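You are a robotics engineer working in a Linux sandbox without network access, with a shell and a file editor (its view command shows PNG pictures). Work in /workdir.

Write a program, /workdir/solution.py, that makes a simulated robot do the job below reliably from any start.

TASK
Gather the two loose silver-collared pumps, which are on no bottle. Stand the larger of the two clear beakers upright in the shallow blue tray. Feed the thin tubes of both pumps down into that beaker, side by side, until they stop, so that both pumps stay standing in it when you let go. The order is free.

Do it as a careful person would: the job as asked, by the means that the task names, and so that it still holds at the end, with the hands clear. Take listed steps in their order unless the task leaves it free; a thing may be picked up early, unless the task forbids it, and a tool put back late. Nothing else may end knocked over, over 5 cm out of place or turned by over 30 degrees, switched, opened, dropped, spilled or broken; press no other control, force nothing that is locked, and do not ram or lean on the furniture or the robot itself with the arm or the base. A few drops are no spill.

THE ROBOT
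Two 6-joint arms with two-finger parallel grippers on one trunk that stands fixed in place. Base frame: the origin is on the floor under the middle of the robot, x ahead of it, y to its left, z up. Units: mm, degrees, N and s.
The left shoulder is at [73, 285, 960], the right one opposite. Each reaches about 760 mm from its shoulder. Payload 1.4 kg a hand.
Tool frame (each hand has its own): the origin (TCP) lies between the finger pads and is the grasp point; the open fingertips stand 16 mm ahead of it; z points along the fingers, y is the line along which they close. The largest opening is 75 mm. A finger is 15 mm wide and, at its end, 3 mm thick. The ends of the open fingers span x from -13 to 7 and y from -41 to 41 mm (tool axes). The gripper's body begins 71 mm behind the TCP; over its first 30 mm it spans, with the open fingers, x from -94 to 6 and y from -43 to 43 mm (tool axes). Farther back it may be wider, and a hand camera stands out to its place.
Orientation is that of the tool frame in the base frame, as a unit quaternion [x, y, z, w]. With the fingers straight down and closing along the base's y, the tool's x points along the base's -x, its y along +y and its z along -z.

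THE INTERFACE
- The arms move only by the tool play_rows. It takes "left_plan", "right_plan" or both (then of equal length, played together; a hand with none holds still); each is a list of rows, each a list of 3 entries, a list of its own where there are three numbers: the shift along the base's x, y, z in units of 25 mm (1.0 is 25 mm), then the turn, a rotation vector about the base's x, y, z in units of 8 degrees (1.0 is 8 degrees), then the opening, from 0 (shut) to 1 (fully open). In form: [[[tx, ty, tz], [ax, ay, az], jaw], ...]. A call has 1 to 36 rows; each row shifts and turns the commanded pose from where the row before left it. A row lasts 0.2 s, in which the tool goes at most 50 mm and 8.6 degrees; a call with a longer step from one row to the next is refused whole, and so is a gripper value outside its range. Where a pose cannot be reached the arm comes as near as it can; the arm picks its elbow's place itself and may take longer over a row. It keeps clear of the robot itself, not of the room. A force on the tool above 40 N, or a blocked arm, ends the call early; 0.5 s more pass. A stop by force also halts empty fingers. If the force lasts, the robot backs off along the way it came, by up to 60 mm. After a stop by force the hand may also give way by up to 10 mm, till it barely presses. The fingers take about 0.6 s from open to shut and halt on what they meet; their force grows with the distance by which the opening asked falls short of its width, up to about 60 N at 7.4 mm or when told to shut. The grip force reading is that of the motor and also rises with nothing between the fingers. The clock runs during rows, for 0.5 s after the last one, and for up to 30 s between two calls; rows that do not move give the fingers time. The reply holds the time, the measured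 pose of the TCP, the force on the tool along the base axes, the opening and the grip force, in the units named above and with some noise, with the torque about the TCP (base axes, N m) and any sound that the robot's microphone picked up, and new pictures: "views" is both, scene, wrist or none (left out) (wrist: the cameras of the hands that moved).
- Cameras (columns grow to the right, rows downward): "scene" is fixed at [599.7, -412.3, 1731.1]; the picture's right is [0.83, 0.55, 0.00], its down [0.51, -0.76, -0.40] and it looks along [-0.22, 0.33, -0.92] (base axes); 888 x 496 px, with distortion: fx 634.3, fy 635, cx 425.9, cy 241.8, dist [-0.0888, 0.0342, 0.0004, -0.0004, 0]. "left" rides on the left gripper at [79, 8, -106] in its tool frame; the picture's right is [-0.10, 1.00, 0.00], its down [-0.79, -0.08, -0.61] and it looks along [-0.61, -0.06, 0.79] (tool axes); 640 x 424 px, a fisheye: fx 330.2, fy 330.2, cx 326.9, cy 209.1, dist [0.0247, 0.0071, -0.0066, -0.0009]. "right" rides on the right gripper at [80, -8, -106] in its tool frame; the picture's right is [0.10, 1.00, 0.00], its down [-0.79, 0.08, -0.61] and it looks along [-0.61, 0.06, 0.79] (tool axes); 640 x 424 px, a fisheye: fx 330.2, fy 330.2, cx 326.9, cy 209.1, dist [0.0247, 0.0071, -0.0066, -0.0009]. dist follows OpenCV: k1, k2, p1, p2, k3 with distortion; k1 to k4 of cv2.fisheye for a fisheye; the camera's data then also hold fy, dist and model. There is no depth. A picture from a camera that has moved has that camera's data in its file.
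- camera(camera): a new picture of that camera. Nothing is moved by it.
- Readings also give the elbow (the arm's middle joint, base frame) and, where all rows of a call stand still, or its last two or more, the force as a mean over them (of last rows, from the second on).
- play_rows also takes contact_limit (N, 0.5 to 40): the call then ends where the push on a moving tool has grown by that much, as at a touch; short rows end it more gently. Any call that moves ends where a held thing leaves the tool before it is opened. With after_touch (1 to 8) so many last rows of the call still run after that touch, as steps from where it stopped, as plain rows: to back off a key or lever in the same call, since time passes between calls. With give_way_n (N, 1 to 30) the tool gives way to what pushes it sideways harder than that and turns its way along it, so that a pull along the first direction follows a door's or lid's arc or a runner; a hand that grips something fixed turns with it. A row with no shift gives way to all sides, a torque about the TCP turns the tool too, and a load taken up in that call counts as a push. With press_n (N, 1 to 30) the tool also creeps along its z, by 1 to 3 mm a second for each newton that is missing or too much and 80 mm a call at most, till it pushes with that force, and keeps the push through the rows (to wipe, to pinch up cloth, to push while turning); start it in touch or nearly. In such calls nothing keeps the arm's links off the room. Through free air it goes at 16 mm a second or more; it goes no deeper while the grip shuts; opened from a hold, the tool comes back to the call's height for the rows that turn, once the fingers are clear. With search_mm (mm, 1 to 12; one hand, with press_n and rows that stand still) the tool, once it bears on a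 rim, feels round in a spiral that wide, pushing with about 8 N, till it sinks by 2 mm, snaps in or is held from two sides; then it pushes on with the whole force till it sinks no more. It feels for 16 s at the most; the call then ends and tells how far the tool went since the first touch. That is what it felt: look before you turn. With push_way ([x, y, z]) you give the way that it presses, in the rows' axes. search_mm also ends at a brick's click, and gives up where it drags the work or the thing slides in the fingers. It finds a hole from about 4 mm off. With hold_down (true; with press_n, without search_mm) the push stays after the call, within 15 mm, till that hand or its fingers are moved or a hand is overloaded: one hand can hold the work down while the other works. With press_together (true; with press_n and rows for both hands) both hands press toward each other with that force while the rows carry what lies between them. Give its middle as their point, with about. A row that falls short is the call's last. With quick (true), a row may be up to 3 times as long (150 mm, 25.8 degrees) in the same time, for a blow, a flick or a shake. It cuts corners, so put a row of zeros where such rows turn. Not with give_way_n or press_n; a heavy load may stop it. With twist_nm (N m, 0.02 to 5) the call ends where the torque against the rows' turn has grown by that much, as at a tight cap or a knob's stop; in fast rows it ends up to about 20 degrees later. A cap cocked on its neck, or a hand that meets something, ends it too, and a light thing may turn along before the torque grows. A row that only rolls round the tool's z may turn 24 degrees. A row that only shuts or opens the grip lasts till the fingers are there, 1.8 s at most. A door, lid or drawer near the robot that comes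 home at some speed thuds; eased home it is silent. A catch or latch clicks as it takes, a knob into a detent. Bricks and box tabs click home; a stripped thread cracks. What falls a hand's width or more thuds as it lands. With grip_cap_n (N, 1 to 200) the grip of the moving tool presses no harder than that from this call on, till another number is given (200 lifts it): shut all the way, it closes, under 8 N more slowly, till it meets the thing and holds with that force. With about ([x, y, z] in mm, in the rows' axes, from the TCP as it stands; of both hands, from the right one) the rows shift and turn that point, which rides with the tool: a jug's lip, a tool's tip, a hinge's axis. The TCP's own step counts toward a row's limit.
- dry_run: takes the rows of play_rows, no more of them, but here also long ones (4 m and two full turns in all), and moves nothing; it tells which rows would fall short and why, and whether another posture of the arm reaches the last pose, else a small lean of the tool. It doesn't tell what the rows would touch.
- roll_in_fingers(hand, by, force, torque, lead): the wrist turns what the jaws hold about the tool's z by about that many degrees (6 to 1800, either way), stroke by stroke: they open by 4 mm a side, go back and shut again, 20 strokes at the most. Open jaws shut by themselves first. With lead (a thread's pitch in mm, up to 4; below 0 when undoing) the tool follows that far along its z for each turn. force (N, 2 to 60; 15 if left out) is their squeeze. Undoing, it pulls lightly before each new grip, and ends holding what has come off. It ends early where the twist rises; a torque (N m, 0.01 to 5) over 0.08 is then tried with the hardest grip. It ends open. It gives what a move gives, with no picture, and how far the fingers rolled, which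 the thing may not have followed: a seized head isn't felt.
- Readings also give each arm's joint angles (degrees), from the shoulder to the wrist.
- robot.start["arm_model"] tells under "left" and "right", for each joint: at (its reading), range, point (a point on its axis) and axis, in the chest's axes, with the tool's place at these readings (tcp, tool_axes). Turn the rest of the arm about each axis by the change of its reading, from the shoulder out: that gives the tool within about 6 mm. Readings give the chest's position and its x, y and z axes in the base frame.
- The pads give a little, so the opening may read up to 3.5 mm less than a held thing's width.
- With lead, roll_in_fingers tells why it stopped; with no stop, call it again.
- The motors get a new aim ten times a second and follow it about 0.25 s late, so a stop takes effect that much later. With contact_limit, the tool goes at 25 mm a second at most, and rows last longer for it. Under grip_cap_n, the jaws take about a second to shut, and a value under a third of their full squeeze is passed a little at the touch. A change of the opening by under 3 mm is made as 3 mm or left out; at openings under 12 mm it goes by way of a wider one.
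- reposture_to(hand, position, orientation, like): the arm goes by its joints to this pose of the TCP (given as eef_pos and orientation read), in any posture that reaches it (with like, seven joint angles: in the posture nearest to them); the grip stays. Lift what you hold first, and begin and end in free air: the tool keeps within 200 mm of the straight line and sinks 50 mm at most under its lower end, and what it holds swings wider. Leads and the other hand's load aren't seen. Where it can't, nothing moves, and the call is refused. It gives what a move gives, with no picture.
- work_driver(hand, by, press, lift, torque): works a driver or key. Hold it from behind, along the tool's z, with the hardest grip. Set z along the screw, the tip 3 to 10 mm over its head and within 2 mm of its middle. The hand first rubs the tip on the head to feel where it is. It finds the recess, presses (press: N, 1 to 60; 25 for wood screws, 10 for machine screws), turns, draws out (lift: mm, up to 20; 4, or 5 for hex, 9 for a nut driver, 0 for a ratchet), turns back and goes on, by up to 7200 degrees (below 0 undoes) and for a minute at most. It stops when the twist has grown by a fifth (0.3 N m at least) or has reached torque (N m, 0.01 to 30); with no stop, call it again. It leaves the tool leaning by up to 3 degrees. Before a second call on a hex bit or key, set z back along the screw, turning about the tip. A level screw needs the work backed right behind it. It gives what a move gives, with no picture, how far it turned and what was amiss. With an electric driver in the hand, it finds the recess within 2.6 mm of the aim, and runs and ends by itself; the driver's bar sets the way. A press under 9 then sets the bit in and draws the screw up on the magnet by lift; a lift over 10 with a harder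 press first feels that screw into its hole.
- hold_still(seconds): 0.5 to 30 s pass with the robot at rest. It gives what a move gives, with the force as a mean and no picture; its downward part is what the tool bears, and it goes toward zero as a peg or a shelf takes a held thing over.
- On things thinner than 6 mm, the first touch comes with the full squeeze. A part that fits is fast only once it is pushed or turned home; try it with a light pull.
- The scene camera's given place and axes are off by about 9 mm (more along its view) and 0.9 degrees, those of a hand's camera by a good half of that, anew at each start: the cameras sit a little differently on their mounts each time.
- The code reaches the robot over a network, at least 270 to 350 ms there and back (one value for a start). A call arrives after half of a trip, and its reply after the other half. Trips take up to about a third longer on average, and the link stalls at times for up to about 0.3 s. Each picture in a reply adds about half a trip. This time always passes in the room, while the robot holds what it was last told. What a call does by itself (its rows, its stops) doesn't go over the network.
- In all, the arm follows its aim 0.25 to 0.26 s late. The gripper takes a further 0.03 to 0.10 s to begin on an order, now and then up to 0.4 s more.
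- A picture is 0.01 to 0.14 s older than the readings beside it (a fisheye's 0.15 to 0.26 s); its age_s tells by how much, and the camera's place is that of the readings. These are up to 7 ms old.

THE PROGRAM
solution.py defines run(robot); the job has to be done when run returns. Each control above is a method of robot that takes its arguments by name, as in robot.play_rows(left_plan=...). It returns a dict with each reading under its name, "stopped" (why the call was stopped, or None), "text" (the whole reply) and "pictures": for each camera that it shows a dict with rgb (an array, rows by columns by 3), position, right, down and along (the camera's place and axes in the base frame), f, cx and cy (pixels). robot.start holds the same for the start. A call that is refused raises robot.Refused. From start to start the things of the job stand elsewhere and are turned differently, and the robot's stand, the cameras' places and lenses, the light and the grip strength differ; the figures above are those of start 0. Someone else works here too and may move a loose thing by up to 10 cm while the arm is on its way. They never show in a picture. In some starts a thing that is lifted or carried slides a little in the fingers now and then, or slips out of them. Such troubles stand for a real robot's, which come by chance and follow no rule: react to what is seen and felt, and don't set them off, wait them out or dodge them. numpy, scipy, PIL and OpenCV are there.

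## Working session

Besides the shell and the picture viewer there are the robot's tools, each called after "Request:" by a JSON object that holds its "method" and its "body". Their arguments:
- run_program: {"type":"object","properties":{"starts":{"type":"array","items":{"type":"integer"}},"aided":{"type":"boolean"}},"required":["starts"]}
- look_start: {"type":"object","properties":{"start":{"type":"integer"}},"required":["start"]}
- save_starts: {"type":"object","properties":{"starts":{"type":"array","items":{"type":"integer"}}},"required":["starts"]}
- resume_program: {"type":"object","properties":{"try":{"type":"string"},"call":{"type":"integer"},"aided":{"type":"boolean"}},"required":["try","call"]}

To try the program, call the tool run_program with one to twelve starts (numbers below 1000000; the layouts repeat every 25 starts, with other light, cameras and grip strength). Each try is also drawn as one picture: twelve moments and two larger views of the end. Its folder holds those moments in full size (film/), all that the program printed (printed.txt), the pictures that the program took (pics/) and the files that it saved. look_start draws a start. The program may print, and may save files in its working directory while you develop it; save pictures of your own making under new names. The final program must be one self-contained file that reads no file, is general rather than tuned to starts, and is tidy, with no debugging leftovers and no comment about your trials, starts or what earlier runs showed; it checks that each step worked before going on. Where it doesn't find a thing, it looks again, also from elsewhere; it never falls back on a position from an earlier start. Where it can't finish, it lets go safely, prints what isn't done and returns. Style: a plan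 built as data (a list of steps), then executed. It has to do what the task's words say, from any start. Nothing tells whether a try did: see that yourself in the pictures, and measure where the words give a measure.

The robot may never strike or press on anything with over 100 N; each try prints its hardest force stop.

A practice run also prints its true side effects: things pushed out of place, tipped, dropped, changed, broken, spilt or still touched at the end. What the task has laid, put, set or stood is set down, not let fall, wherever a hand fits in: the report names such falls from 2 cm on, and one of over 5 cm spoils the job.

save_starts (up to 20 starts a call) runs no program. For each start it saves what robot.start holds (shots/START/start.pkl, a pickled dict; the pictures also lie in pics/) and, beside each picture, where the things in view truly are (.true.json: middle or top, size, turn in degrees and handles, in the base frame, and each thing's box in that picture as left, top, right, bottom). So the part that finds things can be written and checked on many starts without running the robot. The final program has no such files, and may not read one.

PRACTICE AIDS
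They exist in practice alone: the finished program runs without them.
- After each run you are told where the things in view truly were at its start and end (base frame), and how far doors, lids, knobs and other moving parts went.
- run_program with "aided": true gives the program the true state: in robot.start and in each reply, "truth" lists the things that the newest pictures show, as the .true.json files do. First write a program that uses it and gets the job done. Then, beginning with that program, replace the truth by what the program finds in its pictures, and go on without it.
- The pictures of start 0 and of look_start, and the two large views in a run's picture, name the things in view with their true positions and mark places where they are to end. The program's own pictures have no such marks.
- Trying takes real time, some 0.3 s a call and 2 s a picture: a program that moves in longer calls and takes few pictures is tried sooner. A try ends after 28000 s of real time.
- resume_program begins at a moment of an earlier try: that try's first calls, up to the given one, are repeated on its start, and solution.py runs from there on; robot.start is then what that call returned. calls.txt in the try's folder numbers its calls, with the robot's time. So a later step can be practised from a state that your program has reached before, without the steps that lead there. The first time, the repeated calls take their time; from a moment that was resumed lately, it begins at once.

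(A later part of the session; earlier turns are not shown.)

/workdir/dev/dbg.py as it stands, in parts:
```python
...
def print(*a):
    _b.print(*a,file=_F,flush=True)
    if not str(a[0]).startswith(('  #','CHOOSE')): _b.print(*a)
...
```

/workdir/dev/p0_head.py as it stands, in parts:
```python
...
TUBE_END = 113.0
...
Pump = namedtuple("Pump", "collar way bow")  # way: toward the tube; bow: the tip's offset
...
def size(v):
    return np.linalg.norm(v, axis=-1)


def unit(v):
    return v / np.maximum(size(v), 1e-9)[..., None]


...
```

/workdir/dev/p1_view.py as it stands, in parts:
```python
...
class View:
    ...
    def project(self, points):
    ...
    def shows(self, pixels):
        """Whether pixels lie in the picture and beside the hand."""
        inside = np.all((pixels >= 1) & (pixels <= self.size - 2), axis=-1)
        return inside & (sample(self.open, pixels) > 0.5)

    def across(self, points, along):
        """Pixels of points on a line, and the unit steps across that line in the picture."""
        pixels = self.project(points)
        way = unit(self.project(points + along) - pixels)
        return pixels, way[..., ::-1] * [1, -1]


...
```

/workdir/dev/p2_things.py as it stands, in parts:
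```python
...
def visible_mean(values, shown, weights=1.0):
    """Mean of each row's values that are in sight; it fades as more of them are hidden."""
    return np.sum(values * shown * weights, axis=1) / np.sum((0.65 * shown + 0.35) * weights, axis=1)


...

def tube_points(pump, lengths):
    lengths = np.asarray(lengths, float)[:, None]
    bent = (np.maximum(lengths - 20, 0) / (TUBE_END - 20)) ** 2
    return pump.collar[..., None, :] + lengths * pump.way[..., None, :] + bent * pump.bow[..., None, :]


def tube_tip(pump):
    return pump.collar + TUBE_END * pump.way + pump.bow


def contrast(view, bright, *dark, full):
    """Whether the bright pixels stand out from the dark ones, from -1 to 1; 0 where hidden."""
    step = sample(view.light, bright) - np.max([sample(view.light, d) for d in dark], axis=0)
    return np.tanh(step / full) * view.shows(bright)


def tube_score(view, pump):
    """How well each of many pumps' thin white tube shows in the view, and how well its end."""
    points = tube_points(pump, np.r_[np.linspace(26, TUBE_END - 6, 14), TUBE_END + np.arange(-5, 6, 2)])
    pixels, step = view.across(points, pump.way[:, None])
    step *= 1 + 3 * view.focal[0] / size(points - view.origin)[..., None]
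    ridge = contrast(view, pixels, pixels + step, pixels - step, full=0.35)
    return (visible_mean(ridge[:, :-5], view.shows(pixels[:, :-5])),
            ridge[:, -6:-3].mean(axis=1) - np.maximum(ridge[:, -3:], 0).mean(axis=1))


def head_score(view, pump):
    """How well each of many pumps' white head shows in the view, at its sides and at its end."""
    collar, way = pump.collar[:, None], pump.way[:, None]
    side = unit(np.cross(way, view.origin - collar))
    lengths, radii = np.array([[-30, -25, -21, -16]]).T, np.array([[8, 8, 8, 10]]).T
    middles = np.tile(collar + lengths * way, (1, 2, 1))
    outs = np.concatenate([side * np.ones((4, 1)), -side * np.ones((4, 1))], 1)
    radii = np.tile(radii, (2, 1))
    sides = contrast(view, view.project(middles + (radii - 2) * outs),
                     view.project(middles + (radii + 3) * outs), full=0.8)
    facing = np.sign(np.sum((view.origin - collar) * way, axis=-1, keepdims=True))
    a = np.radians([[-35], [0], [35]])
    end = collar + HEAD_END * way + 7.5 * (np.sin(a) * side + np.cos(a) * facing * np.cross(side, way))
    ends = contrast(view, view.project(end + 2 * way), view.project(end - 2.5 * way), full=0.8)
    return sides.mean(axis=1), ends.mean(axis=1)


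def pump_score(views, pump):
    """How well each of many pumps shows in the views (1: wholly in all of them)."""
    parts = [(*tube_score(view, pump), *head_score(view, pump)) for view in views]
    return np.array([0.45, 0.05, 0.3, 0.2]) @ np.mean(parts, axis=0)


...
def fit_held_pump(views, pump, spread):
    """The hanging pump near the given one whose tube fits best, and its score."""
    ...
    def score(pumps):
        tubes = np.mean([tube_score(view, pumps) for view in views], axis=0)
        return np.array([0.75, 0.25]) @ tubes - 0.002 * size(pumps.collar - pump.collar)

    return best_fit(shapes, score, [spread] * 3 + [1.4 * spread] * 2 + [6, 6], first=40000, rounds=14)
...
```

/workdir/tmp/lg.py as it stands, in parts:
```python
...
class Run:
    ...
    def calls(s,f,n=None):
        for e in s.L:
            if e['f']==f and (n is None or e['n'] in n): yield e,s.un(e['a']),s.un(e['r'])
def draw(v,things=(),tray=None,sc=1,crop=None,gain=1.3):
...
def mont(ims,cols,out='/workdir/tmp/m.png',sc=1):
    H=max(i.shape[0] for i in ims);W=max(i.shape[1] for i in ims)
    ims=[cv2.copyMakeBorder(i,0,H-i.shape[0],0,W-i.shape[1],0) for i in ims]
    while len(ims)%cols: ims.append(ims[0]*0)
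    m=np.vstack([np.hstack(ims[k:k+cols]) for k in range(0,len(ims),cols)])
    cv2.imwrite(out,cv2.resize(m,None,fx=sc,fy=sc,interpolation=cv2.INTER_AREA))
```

```bash
cd /workdir; cut -c1-150 runs/008_start4/dbg.txt
```

```text
  #5 t11 fit_beaker 0.08 foot [425.4 -34.6 784. ] err [-145.5  112.8    4. ] tilt 0/0 (0.2s)
  #5 t11 fit_beaker 0.86 foot [ 569.  -146.3  780. ] err [-1.9  1.1  0. ] tilt 0/0 (1.7s)
  #5 t11 find_lying_pumps collar [448.7 168.8 793. ] brg -180 el -0 bow 7 err [-1.1 -0.7  0. ] way [-0.   1.6 -0. ] | collar [ 427.7 -139.6  793. ] br
CHOOSE take the beaker right {'side': -1, 'yaw': 45, 'pitch': 20, 'swing': 0} 0.5s
  #7 t23 register [ 5.2 13.7  4.  -0.7 -2.3  2.3] (0.1s)
  #7 t23 fit_beaker 0.81 foot [ 570.6 -146.4  780. ] err [-0.3  1.   0. ] tilt 0/0 (0.1s)
  #11 t31 fit_beaker 0.71 foot [ 570.2 -146.8  780. ] err [-0.7  0.6  0. ] tilt 0/0 (0.1s)
  #14 slide right calls 2 miss [-0.7  0.4 -1.4] w 39.9
  #15 t38 fit_beaker 0.57 foot [ 570.1 -147.5  780. ] err [-0.8 -0.1  0. ] tilt 0/0 (0.1s)
  #15 slide right calls 0 miss [-0.2  1.  -0.9] w 39.9
  #18 t47 fit_held_beaker 0.75 foot [ 569.5 -147.2  822.7] err [-2.5 -0.6  1.7] tilt 2/2 (0.7s)
  #20 t53 fit_held_beaker 0.77 foot [461.5  25.  830.7] err [-2.9 -0.8  1.7] tilt 2/1 (0.7s)
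  #22 slide right calls 2 miss [ 1.1 -1.2 -0.1] w 5.1
  #23 t59 fit_held_beaker 0.73 foot [465.   19.8 794.4] err [-0.5 -0.5  0.4] tilt 1/0 (0.8s)
  #24 slide right calls 1 miss [-0.9 -0.4  1.6] w 5.4
  #30 t79 fit_beaker 0.70 foot [465.3  20.9 784. ] err [1.3 2.1 0. ] tilt 0/0 (0.1s)
  #34 t94 fit_beaker 0.80 foot [464.4  20.4 784. ] err [0.4 1.6 0. ] tilt 0/0 (0.3s)
  #34 t94 fit_standing_pump 0.20 collar [425.2  20.9 877.6] brg 1 el -54 bow 6 err [ -24.7 -148.7   84.6] way [178.9   2.5 -91.8] (0.7s)
  #35 t101 find_lying_pumps collar [448.9 168.7 793. ] brg -180 el 0 bow 7 err [-1.  -0.8  0. ] way [-0.   1.6  0. ] | collar [ 427.3 -139.5  793. ] b
CHOOSE take a pump left {'pitch': 0, 'which': 0} 1.7s
  #38 t112 refit_lying_pump 0.84 collar [451.9 169.9 793. ] brg -179 el -0 bow 7 err [2.  0.4 0. ] way [-0.   0.8 -0. ] (0.1s)
  #40 t116 refit_lying_pump 0.80 collar [450.6 169.7 793. ] brg -179 el -0 bow 5 err [0.7 0.2 0. ] way [-0.   0.3 -0. ] (0.1s)
  #43 slide left calls 2 miss [ 2.6 -0.5  2.1] w 48.0
  #44 t123 refit_lying_pump 0.75 collar [450.6 169.5 793. ] brg -178 el -0 bow 3 err [ 0.7 -0.   0. ] way [ 0.1 -2.1 -0. ] (0.1s)
  #46 slide left calls 2 miss [-3.3  2.2  0.2] w 48.0
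CHOOSE feed the tube in left {'yaw': -45, 'lean': 24} 0.2s
  #55 t161 fit_beaker 0.81 foot [463.9  18.1 784. ] err [-0.1 -0.6  0. ] tilt 0/0 (0.3s)
  #56 t163 fit_held_pump 0.86 collar [ 495.1  -10.3 1053.9] brg 144 el -65 bow 4 err [ 1.6 -5.7 11.1] way [-3.7 -2.8  0.5] (0.6s)
  #64 t181 fit_beaker 0.78 foot [464.3  17.9 784. ] err [ 0.3 -0.9  0. ] tilt 0/0 (0.3s)
  #65 t183 fit_held_pump 0.55 collar [482.9  -2.5 918.3] brg 129 el -65 bow 7 err [-1.2 -2.8  3.4] way [1.9 1.9 0.1] (0.6s)
  #67 slide left calls 2 miss [-0.3 -0.3  3.3] w 26.1
  #71 t196 fit_beaker 0.65 foot [464.7  18.4 784. ] err [ 0.7 -0.3  0. ] tilt 0/0 (0.3s)
  #72 t197 fit_held_pump 0.50 collar [481.    2.  894.5] brg 124 el -67 bow 8 err [-1.8 -1.3  2.8] way [ 4.9  0.4 -1.1] (0.6s)
  #73 slide left calls 1 miss [ 1.  -1.8  4.2] w 26.1
  #80 t224 fit_beaker 0.59 foot [469.1  16.7 784. ] err [ 2.1 -1.1  0. ] tilt 0/0 (0.1s)
  #84 t239 fit_beaker 0.74 foot [467.3  20.  784. ] err [0.2 2.2 0. ] tilt 0/0 (0.3s)
  #84 t239 fit_standing_pump 0.72 collar [492.8  -1.6 884. ] brg 142 el -54 bow 7 err [-2.7  2.9  1.1] way [ 1.9 -3.1 -2.6] (0.7s)
  #84 t239 fit_standing_pump 0.34 collar [485.6  20.8 896.9] brg -159 el -74 bow 3 err [-9.8 25.3 14. ] way [ 24.1 -55.7 -19.4] (0.6s)
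  #85 t247 find_lying_pumps collar [ 427.5 -139.5  793. ] brg 2 el 0 bow 6 err [1.2 2.2 0. ] way [-0.   0.3  0. ] (0.5s)
CHOOSE turn the pump round right {'pitch': 0, 'x': -30, 'y': -180, 'way': 285} 1.7s
  #88 t258 refit_lying_pump 0.96 collar [ 428.1 -140.5  793. ] brg 1 el 0 bow 7 err [1.8 1.2 0. ] way [ 0.  -0.2  0. ] (0.1s)
  #90 t263 refit_lying_pump 0.97 collar [ 427.6 -141.   793. ] brg 1 el 0 bow 8 err [1.3 0.7 0. ] way [ 0.  -1.1  0. ] (0.1s)
  #93 slide right calls 2 miss [ 3.8  1.9 -0. ] w 48.0
  #94 t270 refit_lying_pump 0.97 collar [ 428.2 -140.6  793. ] brg 1 el 0 bow 8 err [1.9 1.1 0. ] way [ 0.  -0.8  0. ] (0.1s)
  #96 slide right calls 2 miss [2.7 3.2 1.8] w 48.0
  #103 slide right calls 2 miss [-0.7 -0.4 -0.9] w 25.8
  #106 slide right calls 2 miss [-1.3 -0.  -0.4] w 25.8
  #111 t313 fit_beaker 0.58 foot [469.3  16.8 784. ] err [ 2.2 -1.   0. ] tilt 0/0 (0.2s)
  #115 t328 fit_beaker 0.79 foot [467.9  19.4 784. ] err [0.9 1.6 0. ] tilt 0/0 (0.3s)
  #115 t328 fit_standing_pump 0.74 collar [493.1  -1.7 883.2] brg 142 el -52 bow 9 err [-2.4  2.9  0.3] way [-1.5 -1.8  0.1] (0.6s)
  #115 t328 fit_standing_pump 0.35 collar [485.6  20.1 897.6] brg -148 el -74 bow 4 err [-9.9 24.7 14.7] way [ 27.1 -60.6 -19.5] (0.7s)
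  #116 t336 find_lying_pumps collar [ 433.5 -157.5  793. ] brg -74 el -0 bow 7 err [0.8 2.  0. ] way [-0.4 -0.1 -0. ] (0.5s)
CHOOSE take a pump right {'pitch': 0, 'which': 0} 1.6s
  #120 t351 refit_lying_pump 0.80 collar [ 431.9 -157.9  793. ] brg -73 el -0 bow 1 err [-0.8  1.6  0. ] way [ 1.   0.3 -0. ] (0.1s)
  #122 t356 refit_lying_pump 0.75 collar [ 431.6 -158.4  793. ] brg -75 el -0 bow 7 err [-1.1  1.1  0. ] way [-1.  -0.3 -0. ] (0.1s)
  #124 slide right calls 1 miss [-0.6  0.5  2.2] w 48.0
  #125 t361 refit_lying_pump 0.57 collar [ 431.9 -148.9  793. ] brg -77 el -0 bow 7 err [-0.8 10.6  0. ] way [-5.5 -1.4 -0. ] (0.2s)
  #126 slide right calls 1 miss [-0.5 -1.4  0.9] w 48.0
CHOOSE feed the tube in right {'yaw': 60, 'lean': 14} 0.2s
  #138 t404 fit_beaker 0.76 foot [467.6  18.7 784. ] err [0.5 0.9 0. ] tilt 0/0 (0.2s)
  #139 t405 fit_held_pump 0.83 collar [ 458.1   53.8 1060.4] brg -106 el -75 bow 6 err [-1.3  9.1 18.1] way [ 9.3 -6.8  0.5] (0.6s)
  #149 t427 fit_beaker 0.80 foot [468.2  19.5 784. ] err [1.2 1.7 0. ] tilt 0/0 (0.2s)
  #150 t429 fit_held_pump 0.49 collar [464.6  36.9 918.7] brg -112 el -74 bow 4 err [-2.1  4.8  3.5] way [ 5.6 -8.7  1.2] (0.5s)
  #152 slide right calls 2 miss [-0.8  0.2  3.9] w 25.8
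  #156 t442 fit_beaker 0.77 foot [468.3  20.6 784. ] err [0.3 1.8 0. ] tilt 0/0 (0.3s)
  #157 t444 fit_held_pump 0.51 collar [460.6  36.5 903.8] brg -111 el -75 bow 5 err [-2.8  4.9  5.6] way [ 8.7 -8.9  0.7] (0.5s)
  #158 slide right calls 1 miss [1.5 0.3 7.2] w 25.8
  #165 t469 fit_beaker 0.45 foot [472.6  35.1 784. ] err [ 2.6 14.3  0. ] tilt 0/0 (0.2s)
  #165 t469 fit_beaker 0.56 foot [486.9 164.2 780. ] err [ 16.9 143.4  -4. ] tilt 0/0 (0.9s)
  #165 t469 find_lying_pumps none (0.3s)
  #167 t479 find_lying_pumps collar [552.   72.7 797. ] brg -139 el -0 bow 4 err [ 68.2  18.2 -85.8] way [-53.  -12.8  89.5] (0.4s)
  #169 t485 find_lying_pumps none (0.3s)
  #171 t490 find_lying_pumps none (0.2s)
  #174 t504 find_lying_pumps collar [587.6  11.3 793. ] brg 171 el 0 bow 4 err [ 90.2  14.  -89.3] way [-62.1 -25.5  91.8] (0.6s)
CHOOSE take the beaker left {'side': -1, 'yaw': -30, 'pitch': 10, 'swing': 0} 0.4s
  #177 t518 fit_beaker 0.26 foot [484.6 164.6 780. ] err [ 14.6 143.7  -4. ] tilt 0/0 (0.1s)
Setback: the beaker is not where it was
  #179 t524 fit_beaker 0.45 foot [472.5  35.1 784. ] err [ 2.5 14.3  0. ] tilt 0/0 (0.1s)
  #179 t524 fit_beaker 0.56 foot [637.2  68.3 780. ] err [167.2  47.4  -4. ] tilt 0/0 (0.8s)
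  #179 t524 find_lying_pumps none (0.3s)
  #181 t534 find_lying_pumps collar [554.1  75.5 797. ] brg -140 el -0 bow 1 err [ 70.4  20.9 -85.8] way [-53.9 -11.7  89.5] (0.5s)
  #183 t540 find_lying_pumps none (0.3s)
  #185 t546 find_lying_pumps none (0.3s)
  #188 t560 find_lying_pumps collar [587.    9.6 793. ] brg 170 el 0 bow 4 err [ 89.5  12.3 -89.3] way [-61.7 -23.7  91.8] (0.7s)
Setback: there is no way to take the beaker
  #190 t568 fit_beaker 0.46 foot [472.6  35.2 784. ] err [ 2.5 14.4  0. ] tilt 0/0 (0.1s)
  #190 t568 fit_beaker 0.54 foot [637.3  67.9 780. ] err [167.3  47.   -4. ] tilt 0/0 (0.8s)
  #190 t568 find_lying_pumps none (0.3s)
  #192 t578 fit_beaker 0.69 foot [471.   21.1 784. ] err [1.  0.3 0. ] tilt 0/0 (0.2s)
  #196 t590 fit_beaker 0.71 foot [471.2  22.5 784. ] err [1.1 1.6 0. ] tilt 0/0 (0.2s)
  #196 t590 fit_standing_pump 0.70 collar [495.    0.5 884.9] brg 139 el -58 bow 4 err [-2.4  3.3  2.6] way [ 4.4 -3.6 -3.8] (0.6s)
  #196 t590 fit_standing_pump 0.54 collar [488.4  54.2 882.3] brg -105 el -56 bow 2 err [ 4.7 -0.3 -0.5] way [17.1 -0.4 -4.3] (0.6s)
  #197 t598 find_lying_pumps collar [550.   72.5 797. ] brg -139 el -0 bow 3 err [ 66.2  17.9 -85.8] way [-53.  -12.8  89.5] | collar [574.2 -32.2 797
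The job is done.
calls 197 pics 58 clock 598.5
```

View /workdir/runs/008_start4/film.png

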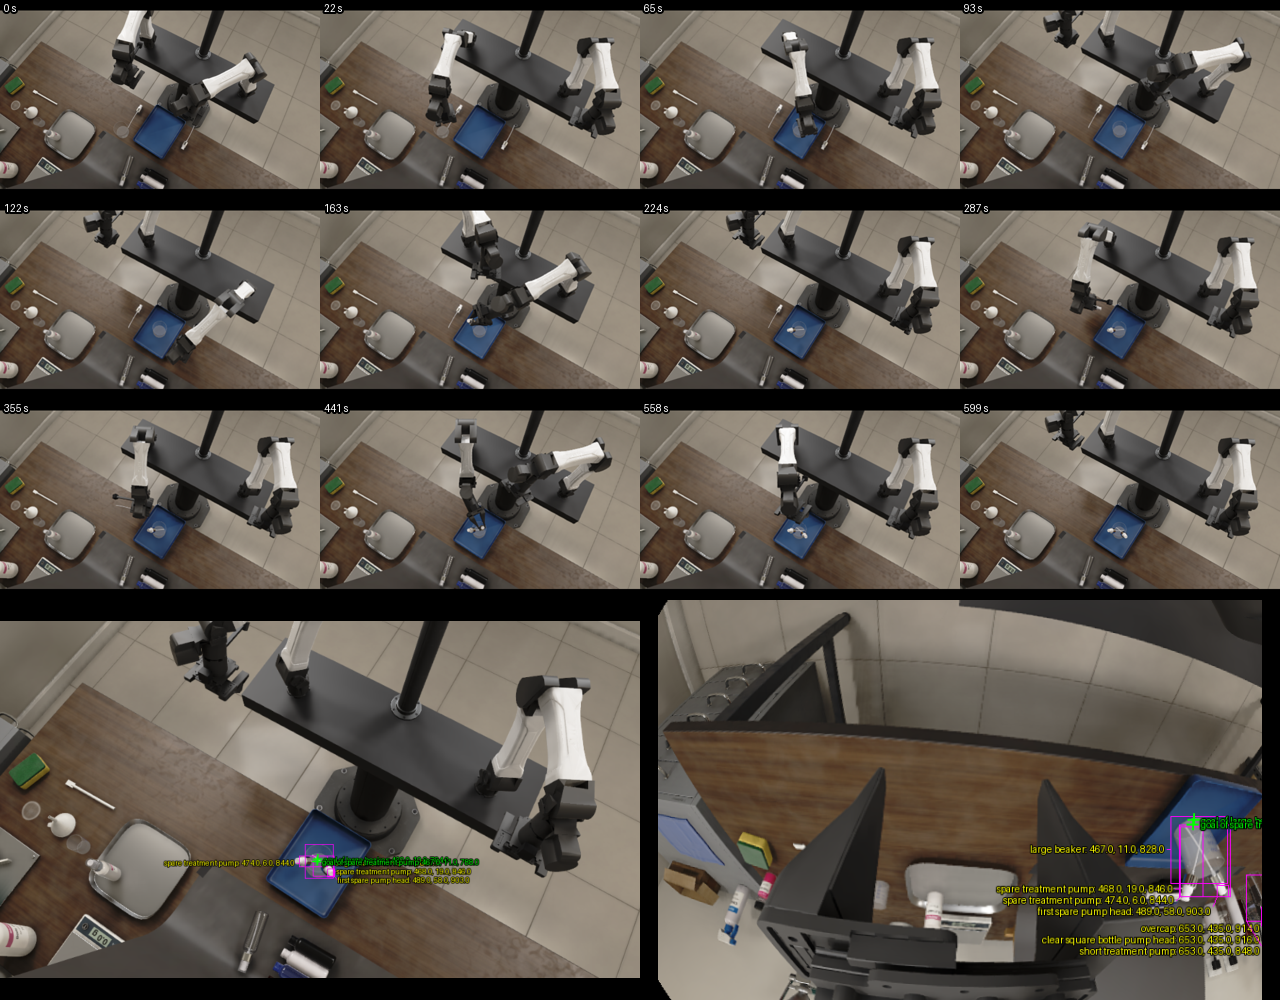

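```bash
cd /workdir; cat > tmp/t21.py <<'E'
exec(open('tmp/lg.py').read())
ims=[]
for spec in sys.argv[1:]:
    d,ns=spec.split(':'); R=Run('runs/'+d)
    for e,a,r in R.calls('fit_held_pump',list(map(int,ns.split(',')))):
        t=min(e['tp'],key=lambda t:size(t[1]-r[0].collar)); T=Pump(*t[1:])
        for v in a[0]:
            im=draw(v,[r[0]],sc=2,gain=1.4)
            for p in v.project(tube_points(T,[-34,0,113])): cv2.circle(im,tuple(((p+.5)*2).astype(int).tolist()),3,(0,255,0),1)
            for p in v.project(tube_points(a[1],[-34,0,113])): cv2.circle(im,tuple(((p+.5)*2).astype(int).tolist()),3,(0,255,255),1)
            c=(v.project(T.collar+55*T.way)*2); ims.append(cv2.getRectSubPix(im,(380,460),(float(c[0]),float(c[1]))))
mont(ims,4)
E
python3 tmp/t21.py 008_start4:56,139,150,157; grep -h held_pump runs/008_start[35]/dbg.txt | cut -c1-150
```

```text
  #54 t155 fit_held_pump 0.87 collar [ 554.4  -77.4 1033.5] brg 148 el -64 bow 5 err [-0.6 -1.1 -0.4] way [-7.8 -8.2  0.5] (0.7s)
  #63 t175 fit_held_pump 0.57 collar [548.2 -75.  930.6] brg 130 el -64 bow 5 err [-0.  -2.5  3.9] way [-2.9  0.1  0.9] (0.6s)
  #70 t189 fit_held_pump 0.48 collar [544.3 -67.8 896.1] brg 121 el -66 bow 8 err [-1.4 -2.3  3.5] way [ 2.4  1.4 -0.1] (0.6s)
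  #136 t392 fit_held_pump 0.75 collar [ 537.7  -18.  1051.3] brg -127 el -78 bow 6 err [-4.2  9.3 18.8] way [10.7  0.4 -2. ] (0.5s)
  #147 t414 fit_held_pump 0.39 collar [533.1 -26.4 919.5] brg -132 el -73 bow 4 err [-1.9  6.1  4.2] way [ 2.1 -9.4  1.3] (0.5s)
  #154 t428 fit_held_pump 0.50 collar [525.3 -30.9 903.3] brg -132 el -78 bow 2 err [-2.6  4.9  4.2] way [ 3.9 -5.7  0.1] (0.5s)
  #53 t152 fit_held_pump 0.84 collar [ 481.6  -46.2 1025. ] brg 131 el -68 bow 5 err [-3.8  0.6 -0.2] way [ 4.2 -7.4 -3.8] (0.6s)
  #62 t171 fit_held_pump 0.58 collar [479.4 -43.6 930.3] brg 127 el -64 bow 6 err [-1.3 -1.7  3.2] way [ 0.8 -0.7 -0.5] (0.6s)
  #69 t186 fit_held_pump 0.52 collar [473.6 -35.8 895.6] brg 123 el -68 bow 9 err [-1.9 -2.1  3. ] way [ 3.8  0.3 -0.8] (0.5s)
  #128 t378 fit_held_pump 0.78 collar [ 470.8    7.3 1045.4] brg -120 el -74 bow 4 err [-0.3  5.   9. ] way [ 0.6 -0.5  0. ] (0.5s)
  #137 t398 fit_held_pump 0.48 collar [462.2   2.9 927.3] brg -121 el -78 bow 7 err [-2.9  3.7  4.2] way [ 8.2 -6.6 -0.2] (0.5s)
  #144 t413 fit_held_pump 0.36 collar [470.2  -4.9 897.3] brg -152 el -77 bow 7 err [ 9.9 -1.8 -0.6] way [-2.6 -1.5  0.6] (0.5s)
  #151 t429 fit_held_pump 0.37 collar [449.3   1.9 903.5] brg -112 el -80 bow 6 err [-0.1  2.3  4.7] way [ 3.1 -2.1  0.1] (0.5s)
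  #158 t444 fit_held_pump 0.39 collar [475.3  -3.8 896.6] brg -159 el -75 bow 7 err [15.4 -3.5 -2.3] way [-10.6   0.8   2.1] (0.5s)
```

View /workdir/tmp/m.png

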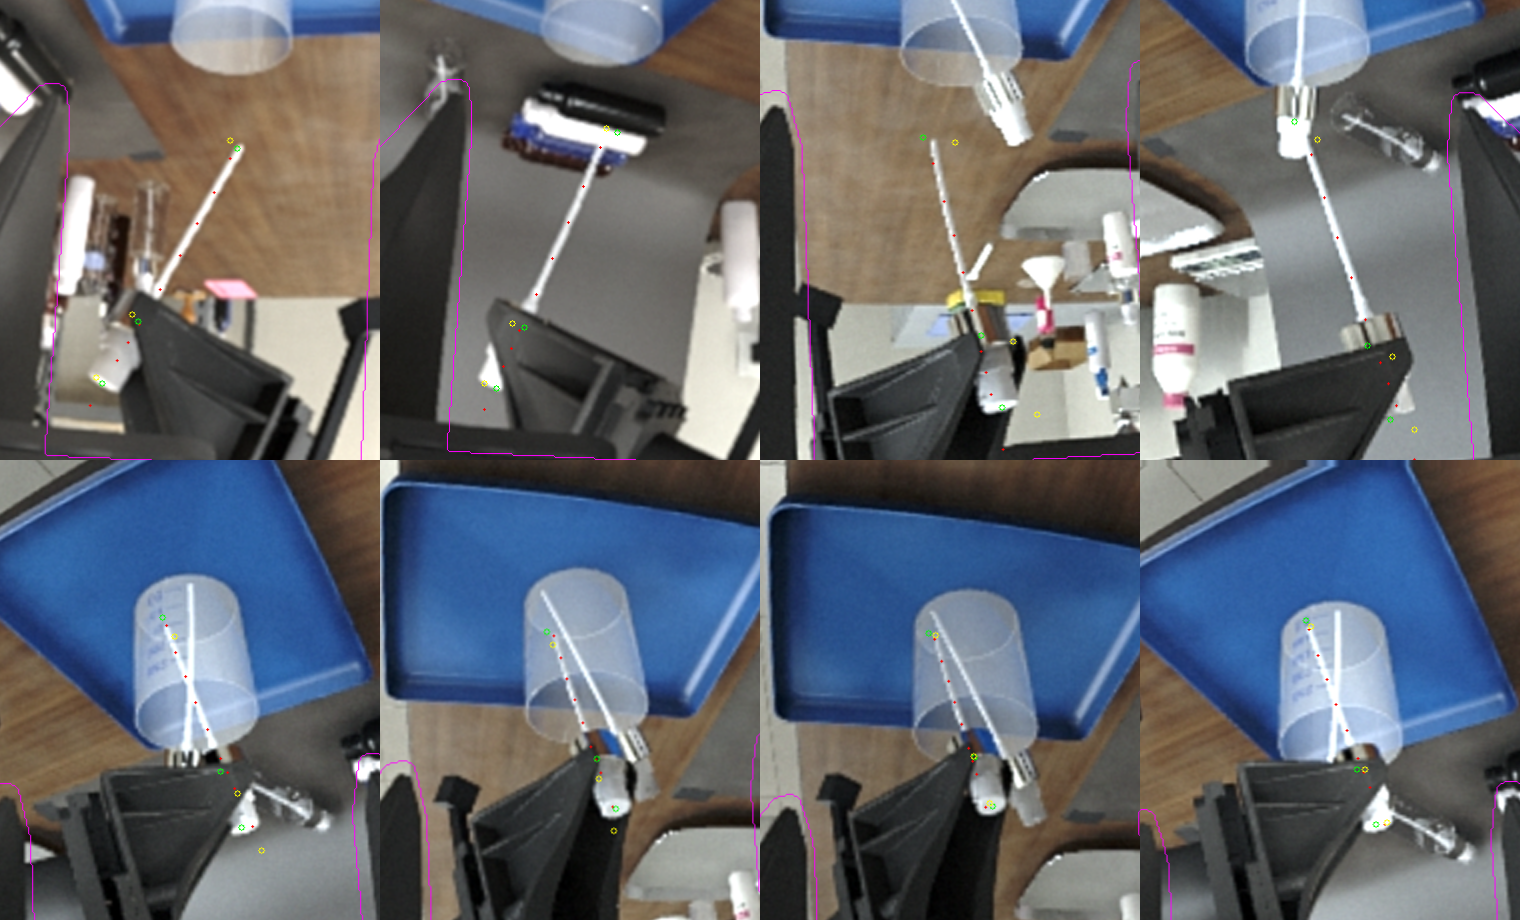

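```bash
cd /workdir; python3 - <<'E'
p='/workdir/dev/p2_things.py'; s=open(p).read()
a=s.index('def tube_score'); b=s.index('def head_score')
s=s[:a]+'''def tube_score(views, pump):
    """How well each of many pumps' thin white tube shows in the views, and how well its end."""
    points = tube_points(pump, np.r_[np.linspace(26, TUBE_END - 6, 14), TUBE_END + np.arange(-5, 8, 2)])
    lengths, ends = [], []
    for view in views:
        pixels, step = view.across(points, pump.way[:, None])
        step *= 1 + 3 * view.focal[0] / size(points - view.origin)[..., None]
        ridge = contrast(view, pixels, pixels + step, pixels - step, full=FULL)
        lengths.append(visible_mean(ridge[:, :15], view.shows(pixels[:, :15])))
        ends.append(ridge[:, 14:])
    end = np.max(ends, axis=0)  # one view may show what another cannot
    return np.mean(lengths, axis=0), end[:, :3].mean(axis=1) - np.maximum(end[:, 3:], 0).mean(axis=1)


'''+s[b:]
s=s.replace('''    parts = [(*tube_score(view, pump), *head_score(view, pump)) for view in views]
    return np.array([0.45, 0.05, 0.3, 0.2]) @ np.mean(parts, axis=0)
''','''    head = np.mean([head_score(view, pump) for view in views], axis=0)
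    return np.array([0.45, 0.05, 0.3, 0.2]) @ [*tube_score(views, pump), *head]
''')
s=s.replace('''        tubes = np.mean([tube_score(view, pumps) for view in views], axis=0)
        return np.array([0.75, 0.25]) @ tubes - 0.002 * size(pumps.collar - pump.collar)
''','''        strayed = size((pumps.collar - pump.collar) * [1, 1, 0.5]) / spread
        return np.array([0.75, 0.25]) @ tube_score(views, pumps) - PRIOR * strayed ** 2
''')
s=s.replace("def tube_points(","FULL=0.25; PRIOR=0.15\ndef tube_points(")
open(p,'w').write(s)
E
cat > tmp/t22.py <<'E'
exec(open('tmp/lg.py').read())
exec(sys.argv[1])
for d in sys.argv[2:]:
  R=Run(d); prev=None
  for e,a,r in R.calls('fit_held_pump'):
    t=min(e['tp'],key=lambda t:size(t[1]-r[0].collar)); T=Pump(*t[1:])
    pr=a[1]
    if a[2]<20:  # as if the last measurement had been good
        sh=T.collar+np.random.default_rng(e['n']).normal(size=3)*3-pr.collar; pr=Pump(pr.collar+sh,pr.way,pr.bow)
    p,s=fit_held_pump([v for v in a[0] if v.fisheye],pr,max(a[2],12)); print(d[-6:],e['n'],'%.2f'%s,'col',p.collar-T.collar,'tip',tube_tip(p)-tube_tip(T),'| prior',a[1].collar-T.collar,tube_tip(a[1])-tube_tip(T))
E
python3 tmp/t22.py "pass" runs/008_start[345] runs/007*
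```

```text
start3 54 0.93 col [-1.7 -0.8  1.2] tip [-5.6 -7.5  0.7] | prior [ 0.9 -4.7  5.3] [ 1.2 -6.1  4.8]
start3 63 0.64 col [1.6 0.4 2.9] tip [-4.6 -6.6  2.5] | prior [ 0.8 -0.2 -1.5] [-3.2 -5.4 -1.9]
start3 70 0.62 col [ 0.8 -2.4  1.4] tip [-2.6 -5.8  1.4] | prior [-0.4 -2.7  3. ] [-5.2 -8.1  2.7]
start3 136 0.87 col [-0.8  9.6 17.8] tip [ 1.3  7.2 17.8] | prior [-3.1  5.7  8.5] [0.4 4.2 7.8]
start3 147 0.53 col [-6.4  0.2 -6.4] tip [15.1 -6.9 -7.6] | prior [-3.4  6.8 18. ] [ 2.5  3.3 17.5]
start3 154 0.61 col [0.3 0.8 4.6] tip [1.6 0.  4.8] | prior [-1.7  6.3  4.2] [1.6 0.8 4.4]
start4 56 0.93 col [-0.6 -3.3  0.9] tip [-5.2 -8.1  1.4] | prior [ 0.9 -6.2 -1.8] [ 3.1 -5.3 -2.3]
start4 65 0.70 col [-1.2 -0.3  2.7] tip [-3.5 -5.9  1.7] | prior [ 2.  -5.  10.1] [ 2.5 -8.   9. ]
start4 72 0.65 col [-2.6  0.2  0.8] tip [-3.8 -4.2 -0.1] | prior [-0.9 -3.   2.4] [-3.  -6.9  2. ]
start4 139 0.89 col [ 0.5  7.3 18.7] tip [ 3.2  6.2 18.5] | prior [12.3  6.8  4.4] [15.7  4.4  4.2]
start4 150 0.69 col [-1.1  3.5  3.1] tip [ 4.2 -0.1  3.2] | prior [-3.1  9.7 18.1] [ 1.5  7.  18.2]
start4 157 0.67 col [0.8 0.2 4.1] tip [3.4 0.2 3.8] | prior [-2.1  5.5  3.3] [4.  1.2 3.3]
start5 53 0.91 col [-1.3  1.2 -0.2] tip [-5.  -6.3 -1.6] | prior [-1.6 -1.7  9.8] [-4.1 -7.5  8.4]
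start5 62 0.73 col [-3.3 -3.3  1.5] tip [-4.7 -6.1  1.3] | prior [-3.3  1.1 -1.4] [-4.7 -5.7 -3.2]
start5 69 0.64 col [ 0.3 -0.5  3.7] tip [-5.6 -7.2  3.4] | prior [-1.3 -3.4  2.9] [-5.3 -8.7  2.5]
start5 128 0.92 col [1.1 5.3 9.7] tip [ 2.7  1.4 10.7] | prior [0.4 5.5 9.1] [-3.7 10.7  8.5]
start5 137 0.61 col [-1.9  0.6  3.2] tip [-1.7 -4.5  4.2] | prior [-2.3  4.2  9.5] [-1.2 -1.4 10.2]
start5 144 0.38 col [-0.6  0.4 -1.4] tip [ 4.  -6.6 -0.8] | prior [-1.6  1.9  4.9] [ 0.2 -5.7  5.8]
start5 151 0.51 col [-2.5  0.6  4.2] tip [-0.7 -4.2  5.3] | prior [ 8.8 -0.7  0.7] [-0.2 -3.5  2.5]
start5 158 0.47 col [14.  -0.8 -2.4] tip [-2.1 -4.3  1.9] | prior [0.6 1.6 3.7] [-0.3 -4.9  4.8]
start1 59 0.94 col [-0.1 -1.6  2.5] tip [-4.4 -7.2  2. ] | prior [-0.2 -1.2 10.1] [-3.6 -5.6  9.5]
start1 69 0.75 col [ 1.6 -0.1  2.4] tip [-3.1 -7.6  1.5] | prior [ 0.2 -3.9 -0.6] [-2.5 -7.2 -0.9]
start1 75 0.68 col [-1.5 -1.2  1.7] tip [-4.1 -5.2  1.2] | prior [-0.  -2.2  0.9] [-4.1 -5.8  0.9]
start1 135 0.90 col [-1.2  3.9  2.6] tip [2.7 3.  2.4] | prior [-0.4 -1.6 10.8] [-0.3  0.8 10.3]
start1 143 0.74 col [-4.   5.8  6.8] tip [3.7 1.8 6.7] | prior [ 2.4  8.1 27.1] [ 5.5 14.9 25.3]
start1 153 0.66 col [0.5 2.3 5.6] tip [2.6 0.1 5.7] | prior [-0.4  1.9  8.6] [2.4 4.  7.5]
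start2 55 0.91 col [-2.1 -3.3  1.8] tip [-5.  -8.7  1.1] | prior [-0.6  0.5  6.9] [-0.9 -0.5  6.6]
start2 62 0.79 col [-2.  -4.9  3.3] tip [-4.  -8.1  3.2] | prior [-0.7 -2.6  3.1] [-3.6 -6.4  2.7]
start2 72 0.73 col [-2.5 -1.5  1.5] tip [-3.5 -4.8  0.8] | prior [-2.8 -5.   1.2] [-3.8 -7.   1. ]
start2 127 0.89 col [-2.2  5.5  2.1] tip [-4.1 10.5  0.7] | prior [  7.8   8.5 -10.3] [  0.7  10.5 -10.6]
start2 137 0.75 col [-1.6  2.1  2.1] tip [-2.4  7.7  0.7] | prior [-5.7  9.8  3.3] [-2.6  8.4  3.7]
start2 143 0.74 col [-3.4  3.2  2.1] tip [-2.8  7.2  0.9] | prior [-4.9  4.1  0.2] [-3.9  8.1 -1.5]
```

```bash
cd /workdir; cat > tmp/t23.py <<'E'
exec(open('tmp/lg.py').read())
np.set_printoptions(precision=2)
for spec in sys.argv[1:]:
    d,ns=spec.split(':'); R=Run('runs/'+d)
    for e,a,r in R.calls('fit_held_pump',list(map(int,ns.split(',')))):
        p,s=fit_held_pump(*a); L=np.arange(-4,28,2.)
        w=unit(tube_points(p,[113])[0]-tube_points(p,[90])[0])
        P=Pump(p.collar+L[:,None]*w,np.tile(p.way,(len(L),1)),np.tile(p.bow,(len(L),1)))
        print(spec,'%.2f'%s)
        for vs in ([a[0][0]],[a[0][1]],a[0]): print(np.array(tube_score(vs,P)))
E
python3 tmp/t23.py 008_start4:139 008_start3:136; python3 tmp/t21.py 008_start3:136,147 008_start5:128,158
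```

```text
008_start4:139 0.89
[[ 0.85  0.85  0.93  0.84  0.81  0.83  0.64  0.64  0.73  0.52  0.49  0.58  0.4   0.42  0.57  0.52]
 [ 0.6   0.74  0.72  0.35 -0.13 -0.46 -0.57 -0.63 -0.79 -0.94 -0.95 -0.73 -0.39 -0.06  0.01 -0.02]]
[[ 0.87  0.88  0.91  0.93  0.92  0.89  0.75  0.74  0.74  0.66  0.65  0.67  0.61  0.6   0.59  0.46]
 [ 0.5   0.74  0.99  0.66  0.07 -0.5  -0.74 -0.7  -0.62 -0.52 -0.38 -0.26 -0.36 -0.72 -1.06 -1.17]]
[[ 0.86  0.86  0.92  0.88  0.87  0.86  0.69  0.69  0.73  0.59  0.57  0.62  0.5   0.51  0.58  0.49]
 [ 0.5   0.74  0.99  0.66  0.1  -0.39 -0.57 -0.57 -0.59 -0.55 -0.41 -0.28 -0.22 -0.25 -0.29 -0.32]]
008_start3:136 0.87
[[ 0.74  0.78  0.81  0.78  0.75  0.75  0.69  0.65  0.63  0.58  0.54  0.51  0.52  0.52  0.51  0.49]
 [ 0.71  0.82  0.55  0.25 -0.17 -0.43 -0.63 -0.71 -0.76 -0.77 -0.61 -0.37 -0.1  -0.03 -0.1  -0.22]]
[[ 0.84  0.87  0.88  0.91  0.94  0.87  0.81  0.8   0.76  0.68  0.69  0.67  0.59  0.6   0.59  0.47]
 [ 0.5   0.75  0.98  0.65  0.28 -0.12 -0.26 -0.38 -0.44 -0.45 -0.46 -0.46 -0.45 -0.51 -0.53 -0.68]]
[[ 0.79  0.83  0.85  0.84  0.84  0.81  0.75  0.72  0.7   0.63  0.62  0.59  0.55  0.56  0.55  0.48]
 [ 0.5   0.75  0.98  0.65  0.28 -0.12 -0.26 -0.38 -0.47 -0.48 -0.44 -0.33 -0.1  -0.03 -0.1  -0.22]]
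```

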